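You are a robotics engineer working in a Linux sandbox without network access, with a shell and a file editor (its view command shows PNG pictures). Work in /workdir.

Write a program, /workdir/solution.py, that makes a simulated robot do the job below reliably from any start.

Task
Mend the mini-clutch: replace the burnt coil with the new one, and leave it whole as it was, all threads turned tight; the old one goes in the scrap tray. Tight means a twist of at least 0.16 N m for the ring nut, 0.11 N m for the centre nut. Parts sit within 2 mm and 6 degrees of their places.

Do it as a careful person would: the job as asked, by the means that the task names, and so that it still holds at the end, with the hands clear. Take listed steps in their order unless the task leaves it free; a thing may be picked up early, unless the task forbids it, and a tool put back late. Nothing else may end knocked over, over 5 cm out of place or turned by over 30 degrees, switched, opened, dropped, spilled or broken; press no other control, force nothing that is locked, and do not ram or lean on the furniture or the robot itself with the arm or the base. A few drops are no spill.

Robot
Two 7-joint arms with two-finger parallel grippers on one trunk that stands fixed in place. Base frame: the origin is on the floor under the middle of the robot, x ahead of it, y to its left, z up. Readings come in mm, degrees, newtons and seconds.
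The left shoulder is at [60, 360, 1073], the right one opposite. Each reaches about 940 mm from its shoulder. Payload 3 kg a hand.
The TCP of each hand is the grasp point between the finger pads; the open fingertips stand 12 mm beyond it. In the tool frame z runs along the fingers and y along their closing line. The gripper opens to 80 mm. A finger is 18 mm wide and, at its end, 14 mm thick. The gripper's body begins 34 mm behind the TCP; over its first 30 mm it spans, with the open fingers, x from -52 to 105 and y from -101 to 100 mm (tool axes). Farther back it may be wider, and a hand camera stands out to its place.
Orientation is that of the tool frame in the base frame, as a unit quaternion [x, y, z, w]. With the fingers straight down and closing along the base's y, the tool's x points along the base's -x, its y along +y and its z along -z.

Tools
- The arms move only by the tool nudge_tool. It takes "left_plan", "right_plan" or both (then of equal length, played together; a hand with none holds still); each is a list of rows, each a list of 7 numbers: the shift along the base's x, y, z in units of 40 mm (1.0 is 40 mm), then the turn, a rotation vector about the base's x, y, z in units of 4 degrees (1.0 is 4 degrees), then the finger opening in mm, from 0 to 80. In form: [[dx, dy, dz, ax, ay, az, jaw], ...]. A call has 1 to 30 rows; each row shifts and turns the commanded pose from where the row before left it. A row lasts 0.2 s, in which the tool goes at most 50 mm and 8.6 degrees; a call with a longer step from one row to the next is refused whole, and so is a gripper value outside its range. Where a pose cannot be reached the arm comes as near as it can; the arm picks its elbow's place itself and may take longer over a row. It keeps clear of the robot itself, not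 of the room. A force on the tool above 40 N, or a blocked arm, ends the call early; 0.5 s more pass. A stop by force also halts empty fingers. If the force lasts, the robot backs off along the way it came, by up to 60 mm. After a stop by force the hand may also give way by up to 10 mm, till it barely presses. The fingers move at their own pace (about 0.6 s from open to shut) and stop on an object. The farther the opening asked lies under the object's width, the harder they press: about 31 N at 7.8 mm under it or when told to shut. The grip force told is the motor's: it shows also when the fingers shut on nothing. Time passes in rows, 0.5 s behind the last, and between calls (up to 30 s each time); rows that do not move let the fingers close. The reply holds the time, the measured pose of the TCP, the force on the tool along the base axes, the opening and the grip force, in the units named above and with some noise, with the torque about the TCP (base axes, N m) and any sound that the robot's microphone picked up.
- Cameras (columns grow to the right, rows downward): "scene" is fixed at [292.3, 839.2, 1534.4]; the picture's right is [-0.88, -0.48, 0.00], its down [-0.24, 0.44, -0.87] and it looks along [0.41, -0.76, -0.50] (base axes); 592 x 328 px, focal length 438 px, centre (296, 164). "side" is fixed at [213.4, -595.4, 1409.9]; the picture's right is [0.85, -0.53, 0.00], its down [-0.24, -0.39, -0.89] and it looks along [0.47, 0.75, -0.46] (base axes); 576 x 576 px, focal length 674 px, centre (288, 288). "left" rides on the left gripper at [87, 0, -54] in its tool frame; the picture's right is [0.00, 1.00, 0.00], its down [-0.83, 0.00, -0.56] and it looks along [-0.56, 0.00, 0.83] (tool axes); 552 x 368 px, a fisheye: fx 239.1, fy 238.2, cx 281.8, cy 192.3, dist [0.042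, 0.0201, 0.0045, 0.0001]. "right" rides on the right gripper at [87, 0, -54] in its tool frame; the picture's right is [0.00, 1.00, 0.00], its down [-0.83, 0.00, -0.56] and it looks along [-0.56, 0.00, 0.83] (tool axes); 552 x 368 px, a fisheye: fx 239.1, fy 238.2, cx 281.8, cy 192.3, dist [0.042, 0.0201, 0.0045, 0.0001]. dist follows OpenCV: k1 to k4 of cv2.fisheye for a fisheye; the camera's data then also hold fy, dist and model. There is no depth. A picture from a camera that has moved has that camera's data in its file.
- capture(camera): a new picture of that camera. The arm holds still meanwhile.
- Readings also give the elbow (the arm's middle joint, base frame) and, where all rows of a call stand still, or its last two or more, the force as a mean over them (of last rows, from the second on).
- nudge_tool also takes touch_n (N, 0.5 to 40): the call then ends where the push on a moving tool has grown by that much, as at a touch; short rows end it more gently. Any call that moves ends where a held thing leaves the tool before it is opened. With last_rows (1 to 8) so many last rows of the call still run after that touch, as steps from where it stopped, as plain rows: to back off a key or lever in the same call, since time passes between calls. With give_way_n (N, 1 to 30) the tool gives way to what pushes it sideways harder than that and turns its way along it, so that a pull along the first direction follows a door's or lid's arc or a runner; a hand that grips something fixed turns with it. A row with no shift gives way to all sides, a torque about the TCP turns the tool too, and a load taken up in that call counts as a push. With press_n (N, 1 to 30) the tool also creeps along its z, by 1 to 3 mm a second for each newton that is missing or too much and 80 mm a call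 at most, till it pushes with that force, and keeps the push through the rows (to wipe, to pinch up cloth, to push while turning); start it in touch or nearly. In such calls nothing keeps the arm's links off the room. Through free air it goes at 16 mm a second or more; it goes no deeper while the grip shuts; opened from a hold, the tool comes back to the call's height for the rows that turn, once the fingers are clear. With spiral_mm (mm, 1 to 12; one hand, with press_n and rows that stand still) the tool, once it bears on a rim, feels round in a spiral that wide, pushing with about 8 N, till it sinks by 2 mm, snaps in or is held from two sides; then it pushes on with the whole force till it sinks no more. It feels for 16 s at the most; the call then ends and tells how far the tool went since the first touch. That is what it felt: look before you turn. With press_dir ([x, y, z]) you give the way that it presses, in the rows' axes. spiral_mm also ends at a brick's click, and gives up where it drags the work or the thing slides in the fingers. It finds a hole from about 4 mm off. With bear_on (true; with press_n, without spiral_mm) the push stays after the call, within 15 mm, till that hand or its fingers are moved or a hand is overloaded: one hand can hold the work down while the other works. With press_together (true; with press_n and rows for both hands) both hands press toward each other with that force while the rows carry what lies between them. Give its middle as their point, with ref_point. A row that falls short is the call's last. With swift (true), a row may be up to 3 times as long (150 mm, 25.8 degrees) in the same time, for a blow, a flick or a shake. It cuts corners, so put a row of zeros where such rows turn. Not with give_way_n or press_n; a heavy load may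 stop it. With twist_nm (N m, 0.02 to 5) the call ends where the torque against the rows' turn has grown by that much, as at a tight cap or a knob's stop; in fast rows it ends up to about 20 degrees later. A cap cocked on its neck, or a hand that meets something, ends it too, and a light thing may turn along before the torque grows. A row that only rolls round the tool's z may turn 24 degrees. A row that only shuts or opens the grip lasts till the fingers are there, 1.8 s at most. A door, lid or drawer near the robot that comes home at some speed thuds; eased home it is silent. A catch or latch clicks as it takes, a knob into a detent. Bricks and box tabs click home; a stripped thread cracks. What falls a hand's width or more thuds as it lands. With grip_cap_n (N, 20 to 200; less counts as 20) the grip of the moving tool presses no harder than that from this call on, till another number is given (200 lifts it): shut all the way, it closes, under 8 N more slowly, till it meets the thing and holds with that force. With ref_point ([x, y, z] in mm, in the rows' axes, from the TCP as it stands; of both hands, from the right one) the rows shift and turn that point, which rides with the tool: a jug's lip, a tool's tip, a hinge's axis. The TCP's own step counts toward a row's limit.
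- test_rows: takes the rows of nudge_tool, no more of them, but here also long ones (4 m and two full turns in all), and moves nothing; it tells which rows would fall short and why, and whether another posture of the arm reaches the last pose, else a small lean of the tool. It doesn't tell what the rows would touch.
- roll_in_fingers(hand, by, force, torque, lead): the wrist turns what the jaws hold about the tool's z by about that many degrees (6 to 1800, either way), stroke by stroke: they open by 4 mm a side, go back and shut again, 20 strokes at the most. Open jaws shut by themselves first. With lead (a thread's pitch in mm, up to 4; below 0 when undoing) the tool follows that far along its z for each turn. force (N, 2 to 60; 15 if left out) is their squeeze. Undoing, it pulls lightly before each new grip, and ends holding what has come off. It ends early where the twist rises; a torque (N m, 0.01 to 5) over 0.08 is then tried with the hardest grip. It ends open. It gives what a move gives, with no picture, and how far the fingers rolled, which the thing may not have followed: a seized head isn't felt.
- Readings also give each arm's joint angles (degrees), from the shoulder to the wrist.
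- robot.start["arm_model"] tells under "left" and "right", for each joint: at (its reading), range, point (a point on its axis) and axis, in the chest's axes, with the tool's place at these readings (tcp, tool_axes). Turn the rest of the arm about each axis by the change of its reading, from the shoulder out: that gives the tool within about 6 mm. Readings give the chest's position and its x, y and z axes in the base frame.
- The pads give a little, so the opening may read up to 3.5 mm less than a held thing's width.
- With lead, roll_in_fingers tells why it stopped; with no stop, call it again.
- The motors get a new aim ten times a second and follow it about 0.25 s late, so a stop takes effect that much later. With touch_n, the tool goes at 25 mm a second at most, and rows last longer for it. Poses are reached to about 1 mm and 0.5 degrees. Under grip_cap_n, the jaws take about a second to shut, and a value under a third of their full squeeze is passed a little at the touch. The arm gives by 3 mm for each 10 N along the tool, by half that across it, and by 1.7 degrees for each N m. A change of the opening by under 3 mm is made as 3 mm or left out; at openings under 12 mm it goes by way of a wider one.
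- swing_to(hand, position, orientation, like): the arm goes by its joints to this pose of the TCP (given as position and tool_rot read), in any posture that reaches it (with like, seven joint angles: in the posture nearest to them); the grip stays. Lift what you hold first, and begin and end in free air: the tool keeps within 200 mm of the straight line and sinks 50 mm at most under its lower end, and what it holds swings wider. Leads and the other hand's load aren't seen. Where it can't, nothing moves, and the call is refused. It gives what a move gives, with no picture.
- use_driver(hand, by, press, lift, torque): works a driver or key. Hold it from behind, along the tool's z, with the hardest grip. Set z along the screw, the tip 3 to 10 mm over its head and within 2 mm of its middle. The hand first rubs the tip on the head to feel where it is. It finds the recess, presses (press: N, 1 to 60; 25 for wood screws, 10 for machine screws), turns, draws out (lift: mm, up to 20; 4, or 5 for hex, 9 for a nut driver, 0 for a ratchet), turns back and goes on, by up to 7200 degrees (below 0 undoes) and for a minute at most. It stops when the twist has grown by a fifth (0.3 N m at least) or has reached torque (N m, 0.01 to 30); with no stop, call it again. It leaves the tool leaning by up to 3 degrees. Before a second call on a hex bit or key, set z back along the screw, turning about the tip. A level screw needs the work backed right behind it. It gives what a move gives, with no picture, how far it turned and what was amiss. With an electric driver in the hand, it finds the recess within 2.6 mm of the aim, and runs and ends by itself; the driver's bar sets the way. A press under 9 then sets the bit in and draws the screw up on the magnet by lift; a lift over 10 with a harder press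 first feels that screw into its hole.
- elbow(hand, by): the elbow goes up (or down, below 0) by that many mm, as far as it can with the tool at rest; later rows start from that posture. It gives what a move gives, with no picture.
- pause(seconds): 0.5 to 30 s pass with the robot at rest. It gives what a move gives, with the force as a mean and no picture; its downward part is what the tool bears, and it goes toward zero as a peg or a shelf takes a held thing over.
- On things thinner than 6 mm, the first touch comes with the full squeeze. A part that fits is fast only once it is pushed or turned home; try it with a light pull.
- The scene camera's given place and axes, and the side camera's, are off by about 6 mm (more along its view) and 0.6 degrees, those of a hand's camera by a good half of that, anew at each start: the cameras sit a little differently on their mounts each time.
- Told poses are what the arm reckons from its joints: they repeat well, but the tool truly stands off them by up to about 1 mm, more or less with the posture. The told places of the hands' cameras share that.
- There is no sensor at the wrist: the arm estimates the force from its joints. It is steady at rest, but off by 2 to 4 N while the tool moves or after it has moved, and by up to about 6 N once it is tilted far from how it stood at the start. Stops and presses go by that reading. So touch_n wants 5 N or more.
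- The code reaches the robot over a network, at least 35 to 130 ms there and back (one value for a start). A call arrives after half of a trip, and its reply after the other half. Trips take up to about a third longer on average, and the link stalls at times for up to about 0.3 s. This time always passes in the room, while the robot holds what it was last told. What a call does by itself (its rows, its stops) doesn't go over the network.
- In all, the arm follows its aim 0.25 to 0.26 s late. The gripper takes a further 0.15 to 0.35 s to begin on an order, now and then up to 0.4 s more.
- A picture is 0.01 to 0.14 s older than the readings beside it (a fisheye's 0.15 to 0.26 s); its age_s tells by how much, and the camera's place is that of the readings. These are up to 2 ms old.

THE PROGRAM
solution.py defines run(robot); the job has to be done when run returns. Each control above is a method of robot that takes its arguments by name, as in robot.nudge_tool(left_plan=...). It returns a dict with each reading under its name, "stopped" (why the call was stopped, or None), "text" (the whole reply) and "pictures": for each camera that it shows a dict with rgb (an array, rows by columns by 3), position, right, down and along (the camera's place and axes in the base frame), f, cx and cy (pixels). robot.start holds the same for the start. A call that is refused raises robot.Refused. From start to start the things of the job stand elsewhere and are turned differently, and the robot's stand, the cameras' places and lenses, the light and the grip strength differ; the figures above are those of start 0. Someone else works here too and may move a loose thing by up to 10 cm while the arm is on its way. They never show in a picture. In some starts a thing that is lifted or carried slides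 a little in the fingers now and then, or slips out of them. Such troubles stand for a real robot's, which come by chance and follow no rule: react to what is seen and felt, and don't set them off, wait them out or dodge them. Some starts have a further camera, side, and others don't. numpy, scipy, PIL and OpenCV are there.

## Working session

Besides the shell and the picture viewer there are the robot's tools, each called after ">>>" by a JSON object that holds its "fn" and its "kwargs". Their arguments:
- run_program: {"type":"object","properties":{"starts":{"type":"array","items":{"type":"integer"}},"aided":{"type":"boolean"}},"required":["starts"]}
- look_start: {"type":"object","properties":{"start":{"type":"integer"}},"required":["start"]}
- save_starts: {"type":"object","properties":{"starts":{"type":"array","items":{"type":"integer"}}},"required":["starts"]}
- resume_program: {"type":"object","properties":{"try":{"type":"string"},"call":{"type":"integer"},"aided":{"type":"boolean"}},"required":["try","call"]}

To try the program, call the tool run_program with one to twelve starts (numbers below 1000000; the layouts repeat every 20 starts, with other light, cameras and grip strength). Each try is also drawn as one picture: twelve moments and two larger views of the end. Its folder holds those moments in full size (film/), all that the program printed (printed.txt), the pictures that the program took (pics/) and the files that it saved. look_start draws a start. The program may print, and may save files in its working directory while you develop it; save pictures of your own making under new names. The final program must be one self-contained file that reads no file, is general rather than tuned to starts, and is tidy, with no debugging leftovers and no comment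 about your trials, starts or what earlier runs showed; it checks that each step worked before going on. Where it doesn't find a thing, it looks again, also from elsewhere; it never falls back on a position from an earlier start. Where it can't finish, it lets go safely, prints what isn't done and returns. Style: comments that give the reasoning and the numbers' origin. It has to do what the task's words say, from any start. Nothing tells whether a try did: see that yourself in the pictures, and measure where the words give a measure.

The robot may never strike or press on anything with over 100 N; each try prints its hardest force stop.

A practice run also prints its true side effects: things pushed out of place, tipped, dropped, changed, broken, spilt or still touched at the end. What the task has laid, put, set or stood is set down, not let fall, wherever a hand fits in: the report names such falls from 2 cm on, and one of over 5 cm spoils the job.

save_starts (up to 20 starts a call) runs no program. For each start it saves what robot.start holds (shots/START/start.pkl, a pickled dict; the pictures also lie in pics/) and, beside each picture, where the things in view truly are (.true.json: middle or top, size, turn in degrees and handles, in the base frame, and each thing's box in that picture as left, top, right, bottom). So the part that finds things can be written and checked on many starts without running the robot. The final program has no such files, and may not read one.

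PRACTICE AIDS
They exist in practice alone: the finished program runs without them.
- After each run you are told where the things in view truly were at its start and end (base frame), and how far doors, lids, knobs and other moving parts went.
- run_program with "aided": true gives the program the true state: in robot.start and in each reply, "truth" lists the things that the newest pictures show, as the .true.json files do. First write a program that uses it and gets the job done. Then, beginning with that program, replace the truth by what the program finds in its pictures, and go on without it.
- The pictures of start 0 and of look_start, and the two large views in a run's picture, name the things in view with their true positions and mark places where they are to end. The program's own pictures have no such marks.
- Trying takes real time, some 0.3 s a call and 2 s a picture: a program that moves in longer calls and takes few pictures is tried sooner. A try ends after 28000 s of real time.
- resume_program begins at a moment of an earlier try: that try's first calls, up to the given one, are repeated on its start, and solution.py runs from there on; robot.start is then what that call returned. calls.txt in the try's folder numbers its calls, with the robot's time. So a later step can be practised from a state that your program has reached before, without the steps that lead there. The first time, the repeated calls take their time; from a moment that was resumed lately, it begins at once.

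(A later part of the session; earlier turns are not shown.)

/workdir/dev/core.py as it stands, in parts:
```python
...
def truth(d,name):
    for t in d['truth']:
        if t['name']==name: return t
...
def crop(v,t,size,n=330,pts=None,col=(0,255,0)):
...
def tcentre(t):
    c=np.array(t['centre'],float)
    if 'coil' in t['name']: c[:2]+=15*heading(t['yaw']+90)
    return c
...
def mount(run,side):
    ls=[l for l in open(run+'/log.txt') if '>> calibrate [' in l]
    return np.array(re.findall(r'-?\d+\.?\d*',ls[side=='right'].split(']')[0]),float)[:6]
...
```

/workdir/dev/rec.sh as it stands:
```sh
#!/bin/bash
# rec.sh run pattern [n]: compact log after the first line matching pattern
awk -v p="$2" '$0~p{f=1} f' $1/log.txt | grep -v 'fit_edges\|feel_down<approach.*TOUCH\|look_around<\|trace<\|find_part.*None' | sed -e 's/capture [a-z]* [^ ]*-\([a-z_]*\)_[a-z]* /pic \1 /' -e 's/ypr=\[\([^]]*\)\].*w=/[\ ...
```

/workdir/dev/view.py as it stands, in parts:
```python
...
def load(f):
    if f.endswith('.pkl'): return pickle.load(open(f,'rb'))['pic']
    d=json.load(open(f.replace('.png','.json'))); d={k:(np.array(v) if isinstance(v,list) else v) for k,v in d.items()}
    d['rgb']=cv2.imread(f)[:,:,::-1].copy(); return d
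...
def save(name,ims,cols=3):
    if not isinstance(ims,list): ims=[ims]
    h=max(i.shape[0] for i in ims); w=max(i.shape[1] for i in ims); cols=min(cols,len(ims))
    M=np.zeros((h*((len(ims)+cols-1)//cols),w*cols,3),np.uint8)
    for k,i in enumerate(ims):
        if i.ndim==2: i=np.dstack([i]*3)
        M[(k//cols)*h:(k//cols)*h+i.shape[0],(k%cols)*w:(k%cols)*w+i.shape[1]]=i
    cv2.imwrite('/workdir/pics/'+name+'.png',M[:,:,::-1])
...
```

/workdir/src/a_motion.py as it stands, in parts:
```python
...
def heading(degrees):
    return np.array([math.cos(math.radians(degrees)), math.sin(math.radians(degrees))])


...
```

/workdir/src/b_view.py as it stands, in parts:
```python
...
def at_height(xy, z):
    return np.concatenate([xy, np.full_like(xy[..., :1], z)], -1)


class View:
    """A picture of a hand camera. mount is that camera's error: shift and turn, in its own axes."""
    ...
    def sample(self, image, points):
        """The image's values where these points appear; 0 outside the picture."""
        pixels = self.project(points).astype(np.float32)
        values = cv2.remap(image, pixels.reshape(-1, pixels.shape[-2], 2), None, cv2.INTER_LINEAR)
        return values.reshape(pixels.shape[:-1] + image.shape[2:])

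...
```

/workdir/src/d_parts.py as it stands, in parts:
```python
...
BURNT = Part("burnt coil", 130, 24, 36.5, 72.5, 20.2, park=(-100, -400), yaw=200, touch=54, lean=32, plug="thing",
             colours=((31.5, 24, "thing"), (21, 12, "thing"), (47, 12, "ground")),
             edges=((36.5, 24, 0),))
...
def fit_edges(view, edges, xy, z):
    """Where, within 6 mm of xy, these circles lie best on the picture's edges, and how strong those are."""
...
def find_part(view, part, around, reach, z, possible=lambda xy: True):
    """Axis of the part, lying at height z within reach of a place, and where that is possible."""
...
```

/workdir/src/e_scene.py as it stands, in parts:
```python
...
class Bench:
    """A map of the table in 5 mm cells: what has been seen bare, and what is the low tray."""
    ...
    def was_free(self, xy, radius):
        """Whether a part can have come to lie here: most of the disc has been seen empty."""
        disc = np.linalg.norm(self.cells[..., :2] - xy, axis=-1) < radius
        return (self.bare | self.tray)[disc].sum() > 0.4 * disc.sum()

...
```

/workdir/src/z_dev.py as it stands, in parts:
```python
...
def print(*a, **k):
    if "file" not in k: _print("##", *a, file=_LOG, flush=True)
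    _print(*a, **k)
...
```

```bash
cd /workdir && for s in 0 3 12 17 18 21; do echo "== $s"; dev/rec.sh runs/042_start$s 'EXPERIMENT.*burnt' 600 | awk '/CARRY/{exit} {print}' | grep 'pic \|##\|search\|drag<\|<drag' | sed -e 's/^[0-9]* pic look_[a-z]* //' | uniq | cut -c1-130 | head -16; done
```

```text
== 0
## EXPERIMENT let go of the burnt coil; trying again
[('burnt coil', [638.0, 18.0, 867.0], -101.0, 29)]
 >> search burnt coil [651.55 16. ]
[('burnt coil', [638.0, 18.0, 867.0], -101.0, 29)]
## the burnt coil is not where it was; trying again
[('burnt coil', [638.0, 18.0, 867.0], -101.0, 29)]
 >> search burnt coil [652.85 16.8 ]
366 approach<drag burntcoil r jaw=54 p=[652.8, 16.8, 1102.7] [-160.1 32.2 -0. ] w=53.9 
369 feel_down<drag burntcoil r jaw=54 {'touch_n': 6} p=[653.1, 17.3, 910.4] [-159.9 32.2 0.2] w=53.9 TOUCH 
370 feel_down<drag burntcoil r jaw=54 {'touch_n': 6} p=[652.8, 17.2, 910.2] [-159.9 32.2 0.2] w=53.9 TOUCH 
371 drag<trace burntcoil r jaw=54 p=[618.8, -79.2, 905.3] [-160. 32.2 -0.3] w=53.9 
372 drag<trace burntcoil r jaw=54 p=[614.2, -90.7, 904.8] [-159.9 32.3 -0.4] w=53.9 
373 drag<trace burntcoil r jaw=54 p=[614.7, -90.5, 935.6] [-160. 32.2 -0.3] w=53.9 
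## the burnt coil had to be slid into the open; trying again
[('burnt coil', [636.0, 14.0, 866.0], -103.0, 27)]
 >> search burnt coil [650.8 12.6]
== 3
## EXPERIMENT let go of the burnt coil; trying again
[('burnt coil', [630.0, -106.0, 869.0], -95.0, 15)]
 >> search burnt coil None
## the burnt coil is not on the shaft; trying again
[('burnt coil', [630.0, -106.0, 869.0], -95.0, 15)]
 >> search burnt coil None
## the burnt coil is not on the shaft; trying again
[('burnt coil', [630.0, -106.0, 869.0], -95.0, 15)]
 >> search burnt coil [554.45 211.55]
[('burnt coil', [630.0, -106.0, 869.0], -95.0, 15)]
## the burnt coil is not where it was; trying again
[('burnt coil', [630.0, -106.0, 869.0], -95.0, 15)]
 >> search burnt coil None
## the burnt coil is not on the shaft; trying again
[('burnt coil', [630.0, -106.0, 869.0], -95.0, 15)]
 >> search burnt coil [552.9 210.45]
== 12
## EXPERIMENT let go of the burnt coil; trying again
[('burnt coil', [611.0, -32.0, 865.0], -117.0, 30)]
 >> search burnt coil [624.7 -36.8]
[('burnt coil', [611.0, -32.0, 865.0], -117.0, 30)]
## the burnt coil is not where it was; trying again
[('burnt coil', [611.0, -32.0, 865.0], -117.0, 30)]
 >> search burnt coil [624.9 -36.5]
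488 approach<drag burntcoil r jaw=54 p=[624.5, -36.6, 1102.0] [-159.8 31.9 0.4] w=54.1 
491 feel_down<drag burntcoil r jaw=54 {'touch_n': 6} p=[624.7, -36.3, 884.9] [-159.7 31.9 0.5] w=54.1 TOUCH 
492 feel_down<drag burntcoil r jaw=54 {'touch_n': 6} p=[624.7, -36.5, 885.2] [-160.2 31.9 -0.3] w=54.1 TOUCH 
493 drag<trace burntcoil r jaw=54 p=[614.4, -138.5, 884.9] [-159.7 32.3 0.1] w=53.8 
494 drag<trace burntcoil r jaw=54 p=[614.3, -139.8, 910.3] [-159.8 31.9 0.1] w=54.1 
## the burnt coil had to be slid into the open; trying again
[('burnt coil', [607.0, -15.0, 852.0], -106.0, 0)]
 >> search burnt coil [622.3 -20.5]
[('burnt coil', [607.0, -15.0, 852.0], -106.0, 0)]
== 17
## EXPERIMENT let go of the burnt coil; trying again
[('burnt coil', [615.0, -121.0, 856.0], -98.0, 0)]
 >> search burnt coil [ 630.25 -122.45]
[('burnt coil', [615.0, -121.0, 856.0], -98.0, 0)]
[('burnt coil', [621.0, -140.0, 856.0], -98.0, 0)]
== 18
## EXPERIMENT let go of the burnt coil; trying again
[('burnt coil', [621.0, -3.0, 856.0], -85.0, 0)]
 >> search burnt coil [634.65 -2.05]
[('burnt coil', [621.0, -3.0, 856.0], -85.0, 0)]
[('burnt coil', [623.0, -41.0, 856.0], -91.0, 0)]
== 21
## EXPERIMENT let go of the burnt coil; trying again
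[('burnt coil', [638.0, -34.0, 865.0], -122.0, 30)]
 >> search burnt coil [652.7 -41.05]
[('burnt coil', [638.0, -34.0, 865.0], -122.0, 30)]
## the burnt coil is not where it was; trying again
[('burnt coil', [638.0, -34.0, 865.0], -122.0, 30)]
 >> search burnt coil [652.45 -40.2 ]
446 approach<drag burntcoil r jaw=54 p=[652.5, -41.0, 1103.2] [-159.9 32.3 0.3] w=54.1 
449 feel_down<drag burntcoil r jaw=54 {'touch_n': 6} p=[652.5, -41.8, 895.1] [-159.8 32.3 0.3] w=54.1 TOUCH 
450 feel_down<drag burntcoil r jaw=54 {'touch_n': 6} p=[652.9, -40.9, 894.7] [-159.6 32. 0.1] w=54.1 TOUCH 
451 drag<trace burntcoil r jaw=54 p=[616.5, -136.9, 890.2] [-159.8 31.8 -0.1] w=54.1 
452 drag<trace burntcoil r jaw=54 p=[614.7, -140.1, 890.5] [-159.8 31.9 -0.1] w=54.1 
453 drag<trace burntcoil r jaw=54 p=[614.9, -140.9, 920.0] [-159.6 31.9 -0.1] w=54.1 
## the burnt coil had to be slid into the open; trying again
[('burnt coil', [599.0, -95.0, 863.0], -119.0, 25)]
 >> search burnt coil [ 613.2 -102. ]
```

```bash
cd /workdir && cat >> dev/core.py <<'EOF'
def scores(view,part,xy,z):
    out=[]
    for radius,height,paint in part.colours:
        pts=at_height(np.array([[xy+radius*heading(a) for a in range(0,360,10)]]),z+height)
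        out.append(round(float(view.sample(view.paint[paint],pts).mean()),2))
    return out,round(float(np.prod(out)),2),round(float(fit_edges(view,part.edges,xy,z)[1]),2)
def bench_of(run,pat):
    st=pickle.load(open(sorted(glob.glob(f'{run}/state*{pat}*'))[0],'rb')); b=Bench(np.zeros(2),0); b.__dict__.update(st['bench']); return st,b
EOF
cat > /tmp/b.py <<'EOF'
exec(open('/workdir/dev/core.py').read())
ims=[]
run='runs/042_start3'
st,b=bench_of(run,'burnt')
for f in sorted(glob.glob(run+'/c*trace*burntcoil.pkl'))[:14]:
    d=pickle.load(open(f,'rb')); v=View(d['pic'],mount(run,'right')); t=truth(d,'burnt coil')
    if not t: continue
    c=tcentre(t); print(f[17:21],v.eye.round(),scores(v,BURNT,c[:2],840),scores(v,BURNT,c[:2],855),b.was_free(c[:2],25),find_part(v,BURNT,c[:2],40,840))
    if len(ims)<6: ims.append(crop(v,c,200,230))
f=sorted(glob.glob(run+'/c*trace*burntcoil.pkl'))[7]; d=pickle.load(open(f,'rb')); v=View(d['pic'],mount(run,'right'))
ims.append(crop(v,[554,211,852],250,230))
save('b',ims,7)
EOF
python3 /tmp/b.py;  dev/rec.sh runs/042_start3 'EXPERIMENT.*burnt' 60 | grep 'find_part\|plug\|##' | head -24 | tr '\n' ' '; echo; for s in 12 17; do dev/rec.sh runs/042_start$s 'EXPERIMENT.*shim' 200 | awk '/CARRY/{exit} {print}' | grep 'pic \|##\|search\|lower\|release' | sed -e 's/^[0-9]* pic look_[a-z]* //' | uniq | cut -c1-130 | head -16; done
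```

```text
417_ [ 672. -133. 1192.] ([1.0, 1.0, 0.96], 0.96, 0.44) ([1.0, 1.0, 0.98], 0.98, 0.52) True None
419_ [ 672. -223. 1192.] ([0.74, 0.89, 0.69], 0.45, 0.46) ([0.98, 1.0, 0.93], 0.91, 0.45) True None
421_ [ 601. -133. 1192.] ([1.0, 1.0, 0.97], 0.97, 0.44) ([1.0, 1.0, 0.98], 0.98, 0.56) True None
423_ [ 671.  -43. 1193.] ([0.92, 0.95, 0.98], 0.86, 0.44) ([0.98, 1.0, 0.98], 0.96, 0.5) True None
425_ [ 721. -134. 1192.] ([0.74, 0.97, 0.93], 0.67, 0.43) ([0.91, 1.0, 0.99], 0.9, 0.47) True None
427_ [ 601. -333. 1192.] ([0.71, 0.74, 0.64], 0.34, 0.41) ([0.94, 1.0, 0.82], 0.77, 0.5) True [646.84 -88.41]
434_ [ 759.  100. 1192.] ([0.96, 1.0, 0.34], 0.33, 0.43) ([1.0, 1.0, 0.42], 0.42, 0.38) True [669.89 -98.91]
436_ [ 758.    9. 1192.] ([0.63, 0.66, 0.71], 0.3, 0.41) ([0.76, 0.99, 0.96], 0.72, 0.46) True None
438_ [ 688.   99. 1192.] ([0.7, 0.55, 0.49], 0.19, 0.38) ([0.81, 1.0, 0.67], 0.54, 0.47) True [ 648.29 -125.61]
440_ [ 758.  189. 1193.] ([0.82, 0.92, 0.33], 0.25, 0.38) ([0.88, 0.99, 0.33], 0.29, 0.4) True None
442_ [ 808.   99. 1193.] ([0.75, 0.64, 0.38], 0.18, 0.38) ([0.87, 0.86, 0.64], 0.48, 0.44) True [ 633.89 -120.36]
444_ [ 689. -101. 1192.] ([0.99, 1.0, 0.94], 0.93, 0.42) ([1.0, 0.99, 0.96], 0.95, 0.5) True None
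451_ [ 758.  100. 1193.] ([0.96, 1.0, 0.34], 0.33, 0.41) ([1.0, 1.0, 0.42], 0.42, 0.37) True [669.09 -98.26]
459_ [ 593.  225. 1193.] ([0.56, 0.32, 0.69], 0.12, 0.44) ([0.82, 0.7, 0.78], 0.45, 0.51) True [ 649.14 -130.61]
## EXPERIMENT let go of the burnt coil; trying again  >> find_part burnt coil [ 581.95 -331.65]  >> find_part burnt coil [ 581.8 -421.45]  >> find_part burnt coil [ 513.1 -333.5]  >> find_part burnt coil [ 583.35 -240.65]  >> find_part burnt coil [ 633.95 -330.3 ]  >> find_part burnt coil [646.8 -88.45] ## the burnt coil is not on the shaft; trying again  >> find_part burnt coil [555. 210.45]  >> find_part burnt coil [ 669.7 -189.2]  >> find_part burnt coil [600.7 -99.35]  >> find_part burnt coil [558.25 301.2 ]  >> find_part burnt coil [605.35 210.75]  >> find_part burnt coil [675.85 185.95] ## the burnt coil is not on the shaft; trying again  >> find_part burnt coil [554.45 211.55]  >> plug_heading 135.39999999999995 ## the burnt coil is not where it was; trying again  >> find_part burnt coil [501.05 25. ]  >> find_part burnt coil [501.8 -65.8]  >> find_part burnt coil [501.2 114.2]  >> find_part burnt coil [552.05 24.75]  >> find_part burnt coil [ 644.1 -113.1] 
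## EXPERIMENT let go of the gap shim; trying again
[('gap shim', [562.0, 149.0, 843.0], -99.0, 9)]
 >> search gap shim [564.85 146.8 ]
[('gap shim', [562.0, 149.0, 843.0], -99.0, 9)]
327 settle<lower gapshim l jaw=0 p=[595.2, 155.1, 878.1] [ 0.3 -0.1 -0.1] w=33.8 
328 settle<lower gapshim l jaw=0 p=[594.6, 155.0, 877.7] [ 0.3 -0.1 -0.1] w=33.8 
329 settle<lower gapshim l jaw=0 p=[594.5, 155.2, 876.0] [ 0.3 -0.1 -0.1] w=33.8 
330 settle<lower gapshim l jaw=0 p=[595.4, 154.6, 876.0] [ 0.3 -0.1 -0.1] w=33.8 
331 settle<lower gapshim l jaw=0 p=[595.5, 154.6, 876.1] [ 0.3 -0.1 -0.1] w=33.8 
332 feel_down<lower gapshim l jaw=0 {'touch_n': 5} p=[594.8, 155.1, 868.5] [ 0.3 -0.1 -0.1] w=33.8 TOUCH 
333 feel_down<lower gapshim l jaw=0 {'touch_n': 5} p=[595.0, 155.1, 868.3] [-0.2 -0.1 -0.1] w=33.8 TOUCH 
 >> lower gap shim above 1.4
334 release<set_down gapshim l jaw=48 p=[594.1, 155.7, 868.6] [-0.2 -0.1 -0.1] w=47.6 
[('gap shim', [568.0, 161.0, 844.0], -114.0, 11)]
## the gap shim is not where it was put; trying again
[('gap shim', [568.0, 161.0, 844.0], -114.0, 11)]
## EXPERIMENT let go of the gap shim; trying again
[('gap shim', [574.0, 179.0, 844.0], -101.0, 9)]
 >> search gap shim [576.05 177.1 ]
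[('gap shim', [574.0, 179.0, 844.0], -101.0, 9)]
268 settle<lower gapshim l jaw=0 p=[596.1, 154.7, 878.9] [-0.3 -0.1 0. ] w=33.6 
269 settle<lower gapshim l jaw=0 p=[595.3, 155.1, 877.9] [-0.3 -0.1 0. ] w=33.6 
270 settle<lower gapshim l jaw=0 p=[596.1, 154.5, 876.8] [-0.3 -0.1 0. ] w=33.6 
271 settle<lower gapshim l jaw=0 p=[595.7, 155.7, 876.9] [-0.3 -0.1 0. ] w=33.6 
272 settle<lower gapshim l jaw=0 p=[596.1, 154.4, 876.8] [-0.3 -0.1 0. ] w=33.6 
273 feel_down<lower gapshim l jaw=0 {'touch_n': 5} p=[595.5, 154.9, 869.1] [-0.3 -0.1 0. ] w=33.6 TOUCH 
274 feel_down<lower gapshim l jaw=0 {'touch_n': 5} p=[595.7, 154.9, 869.1] [ 0.2 -0.2 -0. ] w=33.6 
 >> lower gap shim above 1.6
275 release<set_down gapshim l jaw=48 p=[595.7, 154.9, 869.0] [ 0.2 -0.1 -0. ] w=47.7 
[('gap shim', [567.0, 160.0, 844.0], -56.0, 10)]
## the gap shim is not where it was put; trying again
[('gap shim', [567.0, 160.0, 844.0], -56.0, 10)]
```

View /workdir/pics/b.png

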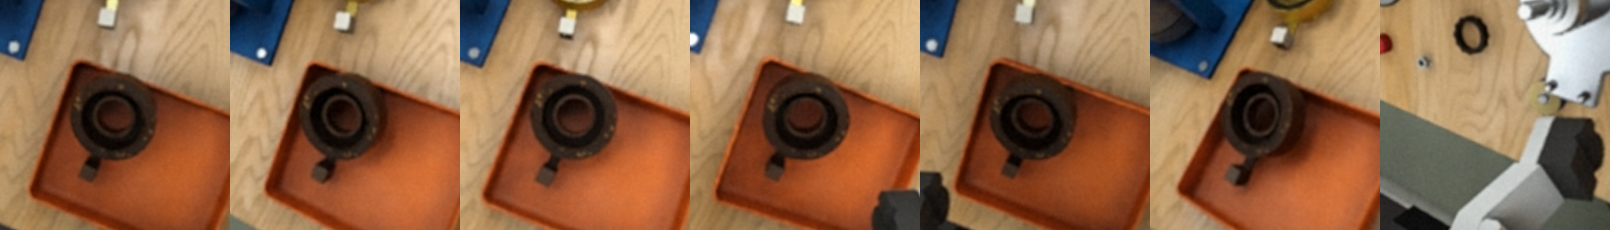

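```bash
cd /workdir && wc -l src/*.py && cat build.sh && cat src/a_motion.py src/b_view.py
```

```text
  196 src/a_motion.py
   84 src/b_view.py
   63 src/c_calib.py
  110 src/d_parts.py
  153 src/e_scene.py
  595 src/f_job.py
   87 src/z_dev.py
 1288 total
#!/bin/bash
# build.sh dev|final
cd /workdir
if [ "$1" = final ]; then cat src/[a-f]_*.py > solution.py; else cat src/[a-f]_*.py src/z_dev.py $2 > solution.py; fi
python3 -m py_compile solution.py && wc -l solution.py
"""Replace the burnt coil of a small compressor clutch.

The left hand takes the stack apart (dust cap, centre nut, clutch plate, gap shim, ring nut, pulley) and
parks the parts. The right hand carries the burnt coil to the scrap tray and fits the new one. The left hand
then builds the stack up again and tightens both nuts.

The fits leave about a millimetre, which is less than the cameras' mounts are off. So each hand camera is first
calibrated on the table's grain, the shaft is found by touch, and each parked part is looked at once where it
was let go, which shows what error is left. Lengths are in mm, angles in degrees, forces in N.
"""
import contextlib
import functools
import itertools
import math
from dataclasses import dataclass, replace

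import cv2
import numpy as np
from scipy.ndimage import gaussian_filter1d, maximum_filter
from scipy.optimize import least_squares
from scipy.spatial.transform import Rotation

DOWN = Rotation.from_quat([0, 1, 0, 0])   # fingers straight down, closing along the base's y
TIP = 12.3                                # fingertips beyond the TCP
GIVE = 0.7                                # what the arm yields along the fingers, for each newton
HARDEST = 200                             # the grip cap that lifts the cap
SHAFT = 202                               # top of the shaft above the table
TRAVEL = 262                              # TCP above the table: the deepest load (38) clears the shaft by 22
UNDONE, DONE_UP = 85, -215                # a screwing stroke: five flats of a nut, within the last joint's range


class Trouble(Exception):
    """A step did not work."""


class Missed(Trouble):
    """A pick or a placing did not work, or the part slipped; it may be tried again."""


# ---------------------------------------------------------------- the arms

def attitude(yaw, lean=0.0):
    """Tool orientation: fingers down, turned by yaw, then leaned so that the camera side rises."""
    return Rotation.from_euler("ZY", [yaw, lean], degrees=True) * DOWN


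def heading(degrees):
    return np.array([math.cos(math.radians(degrees)), math.sin(math.radians(degrees))])


def turned(xy, degrees):
    return xy[0] * heading(degrees) + xy[1] * heading(degrees + 90)


class Hand:
    """One arm. to() queues rows and run() plays them; the aim is x, y, z, yaw, lean."""

    def __init__(self, robot, side):
        self.robot, self.side = robot, side
        self.sign = 1 if side == "left" else -1
        self.rows, self.jaw = [], 80.0
        self.mount = np.zeros(6)   # the camera's error, see View
        self.axis = None           # the compressor's shaft as this arm reckons it
        self.held = None           # the loose part in the jaws,
        self.ahead = 0.0           # how far its axis is from the TCP along heading(yaw),
        self.home_yaw = 0.0        # and the yaw at which it is turned as it was on the shaft
        self.note(robot.start)
        self.sync(turn=True)

    def note(self, reply):
        self.reply = reply
        self.pos = np.array(reply[self.side + "_position"], float)
        self.rot = Rotation.from_quat(reply[self.side + "_tool_rot"])
        self.width = reply[self.side + "_grip_width"]
        self.twist = reply[self.side + "_wrist_torque"][2]
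        yaw, self.lean, _ = (self.rot * DOWN.inv()).as_euler("ZYX", degrees=True)
        middle = -65 * self.sign   # middle of the last joint's range, as a yaw
        self.yaw = (yaw - middle + 180) % 360 - 180 + middle

    def sync(self, turn=False):
        """Count the next rows from where the tool is, not from where it was sent."""
        if turn:
            self.aim, self.aim_rot = np.array([*self.pos, self.yaw, self.lean]), self.rot
        self.aim[:3] = self.pos
        return self

    def to(self, xy=None, z=None, yaw=None, lean=None, jaw=None, step=35.0, turn=20.0):
        goal = self.aim.copy()
        for where, value in ((slice(0, 2), xy), (2, z), (3, yaw), (4, lean)):
            if value is not None:
                goal[where] = value
        if jaw is not None:
            self.jaw = float(min(jaw, 80))
        if (self.aim_rot * attitude(*self.aim[3:]).inv()).magnitude() > 1e-3:
            self._row(self.aim)
        start, way = self.aim, goal - self.aim
        if max(abs(start[4]), abs(goal[4])) > 1.5 or np.linalg.norm(way[:3]) > 1.6:
            turn = min(turn, 8.0)   # only a pure roll may exceed 8.6 degrees a row
        count = max(1, math.ceil(np.linalg.norm(way[:3]) / step), math.ceil(np.hypot(*way[3:]) / turn))
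        for k in range(1, count + 1):
            self._row(start + way * k / count)
        return self

    def _row(self, aim):
        rot = attitude(*aim[3:])
        turn = (rot * self.aim_rot.inv()).as_rotvec(degrees=True)
        self.rows.append([*map(float, (aim[:3] - self.aim[:3]) / 40), *map(float, turn / 4), self.jaw])
        self.aim, self.aim_rot = aim, rot

    def by(self, dz, **how):
        return self.to(z=self.aim[2] + dz, **how)

    def wait(self, rows=1, jaw=None):
        if jaw is not None:
            self.jaw = float(min(jaw, 80))
        self.rows += [[0.0] * 6 + [self.jaw]] * rows
        return self

    def run(self, **options):
        """Play the queued rows. Returns False if a touch or a force ended them early."""
        rows, self.rows, stopped = self.rows, [], None
        while rows and not stopped:
            self.note(self.robot.nudge_tool(**{self.side + "_plan": rows[:30]}, **options))
            rows, stopped = rows[30:], self.reply["stopped"]
        if stopped:
            self.sync(turn=True)
        if self.held and (self.width < self.held.width - 4 or "left the tool" in (stopped or "")):
            part, self.held = self.held, None
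            raise Missed(f"the {part.name} slipped out of the fingers")
        return not stopped

    def go(self):
        """Play the queued rows as a move through free air."""
        if not self.run():
            raise Missed(f"the {self.side} arm was stopped on its way")

    def arrive(self):
        """As go(), before a descent that is only safe at the very place."""
        self.go()
        if np.linalg.norm(self.pos - self.aim[:3]) > 8 or (self.rot * self.aim_rot.inv()).magnitude() > 0.1:
            self.sync(turn=True)
            raise Missed(f"the {self.side} arm falls short of its aim")

    def settle(self, xy, z, yaw, lean=0.0):
        """Come down to a pose in short steps until one of them lands well: each adds up to 0.5 mm of error."""
        for above in (3.0, 1.5, 0.0, 0.5, 0.0):
            self.to(xy, z + above, yaw, lean, step=15).wait().go()
            off = np.linalg.norm(self.sync().pos[:2] - xy)
            if above < 2 and off < 0.3:
                break
        if off > 2 or abs(self.yaw - yaw) > 3:
            raise Missed(f"the {self.side} arm does not reach {np.round(xy)}")

    def feel_down(self, xy, z, push, step=3.0):
        """Sink toward z. Returns True if something bore before that.

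        The force estimate wanders by up to 4 N, so a touch only counts once a second try gets no deeper."""
        yaw, lean = self.aim[3:]
        for _ in range(8):
            before = self.pos[2]
            if self.to(xy, z, yaw, lean, step=step).run(touch_n=push):
                return self.pos[2] > z + 1.6
            if before - self.pos[2] < 0.5:
                break
        return self.pos[2] > z + 1

    def press(self, force):
        """Bear down with this force on what lies just under the tool, then lift off. Returns the height reached."""
        self.wait(14).run(press_n=force)
        reached = self.pos[2]
        self.sync().by(GIVE * force + 12, step=5).go()
        self.sync()
        return reached

    def shut(self, squeeze):
        self.wait(jaw=0).run(grip_cap_n=squeeze)

    def look(self):
        """A picture at rest; the extra row outlasts the arm's lag and the picture's age."""
        self.wait().go()
        return View(self.robot.capture(camera=self.side)["pictures"][self.side], self.mount)


def tip_depth(lean):
    """How far the fingertips reach below the TCP; they are 18 mm wide, less their rounded corners."""
    return TIP * math.cos(math.radians(lean)) + 8 * abs(math.sin(math.radians(lean)))


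def hand_points(opening):
    """Points that fill the hand, in the tool frame: fingers, their links, body, its lug, camera and wrist."""
    jaw = min(opening, 80) / 2
    boxes = [(-9, 9, jaw, jaw + 14, -15, 12), (-9, 9, jaw, jaw + 26, -34, -15), (-17, 17, 0, 102, -105, -34),
             (-52, -17, 0, 16, -80, -46), (69, 110, 0, 25, -85, -50), (-44, 44, 0, 44, -200, -112)]
    half = [point for box in boxes for point in itertools.product(
        *(np.linspace(low, high, 2 + int((high - low) / 12)) for low, high in zip(box[::2], box[1::2])))]
    return np.concatenate([half, np.array(half) * [1, -1, 1]])


# ---------------------------------------------------------------- the cameras

def chroma(rgb):
    """Red and blue against green, as logarithms: these hardly change in a shadow."""
    level = np.log(rgb.astype(np.float32) + 6)
    return np.stack([level[..., 0] - level[..., 1], level[..., 2] - level[..., 1]], -1)


def grid(middle, half, step, z):
    """Points of a level square, indexed [along x, along y]."""
    line = np.arange(-half, half + step / 2, step)
    x, y = np.meshgrid(middle[0] + line, middle[1] + line, indexing="ij")
    return np.stack([x, y, np.full_like(x, z)], -1)


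def at_height(xy, z):
    return np.concatenate([xy, np.full_like(xy[..., :1], z)], -1)


class View:
    """A picture of a hand camera. mount is that camera's error: shift and turn, in its own axes."""

    def __init__(self, picture, mount):
        self.rgb = picture["rgb"].astype(np.float32)
        self.focal = np.array([picture["f"], picture["fy"]], float)
        self.middle = np.array([picture["cx"], picture["cy"]], float)
        self.bend = [*picture["dist"][::-1], 1.0]
        self.told_eye = np.array(picture["position"], float)
        self.told_axes = np.array([picture["right"], picture["down"], picture["along"]], float).T
        self.remount(mount)

    def remount(self, mount):
        self.eye = self.told_eye + self.told_axes @ mount[:3]
        self.axes = self.told_axes @ Rotation.from_rotvec(mount[3:6], degrees=True).as_matrix()

    def project(self, points):
        local = (points - self.eye) @ self.axes
        off = np.hypot(local[..., :1], local[..., 1:2]) + 1e-9
        angle = np.arctan2(off, local[..., 2:])
        return self.middle + self.focal * local[..., :2] / off * angle * np.polyval(self.bend, angle ** 2)

    def ray(self, pixels):
        flat = (pixels - self.middle) / self.focal
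        angle = bent = np.linalg.norm(flat, axis=-1, keepdims=True) + 1e-9
        for _ in range(12):
            angle = bent / np.polyval(self.bend, angle ** 2)
        return np.concatenate([flat / bent * np.sin(angle), np.cos(angle)], -1) @ self.axes.T

    def on_plane(self, pixels, z):
        ray = self.ray(pixels)
        return self.eye + ray * (z - self.eye[2]) / ray[..., 2:]

    def sample(self, image, points):
        """The image's values where these points appear; 0 outside the picture."""
        pixels = self.project(points).astype(np.float32)
        values = cv2.remap(image, pixels.reshape(-1, pixels.shape[-2], 2), None, cv2.INTER_LINEAR)
        return values.reshape(pixels.shape[:-1] + image.shape[2:])

    def wood(self):
        """The table's colour in this picture: the median of all that is bright and yellowish."""
        tint = chroma(self.rgb)
        woodlike = (abs(tint[..., 0] - 0.25) < 0.2) & (abs(tint[..., 1] + 0.5) < 0.38) & (self.rgb[..., 1] > 50)
        return np.median(self.rgb[woodlike], axis=0) if woodlike.any() else np.ones(3)

    def paint(self):
        """Masks of the paints, judged against the wood so that light and colour cast drop out.

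        Against wood, steel and black read (-0.2, 0.33), the cap (0.8, 0.3), blue paint (-1, 0.8) and the tray
        (0.5, -0.3), brass (-0.1, -0.05); the limits lie halfway. Black and steel share one mask, since glare turns black white."""
        rgb = cv2.GaussianBlur(self.rgb, (0, 0), 0.6)
        red, blue = np.moveaxis(chroma(rgb) - chroma(self.wood), -1, 0)
        light = rgb[..., 1] / self.wood[1]
        wood = (np.hypot(red, blue) < 0.22) & (light > 0.45)
        orange = (red > 0.27) & (blue < 0)
        grey = (np.hypot(red + 0.2, blue - 0.35) < 0.3) & ~wood
        brass = (red + 0.6 * blue < -0.05) & (blue < 0.3)   # sheen on the wood can read so too
        masks = {"wood": wood, "orange": orange, "ground": wood | orange, "thing": ~(wood | orange),
                 "grey": grey, "white": grey & (light > 0.65), "warm": blue < 0.2, "brass": brass, "not brass": ~brass,
                 "red": (red > 0.5) & (blue > 0), "blue": (red < 0) & (blue > 0.55)}
        return {name: mask.astype(np.float32) for name, mask in masks.items()}
```

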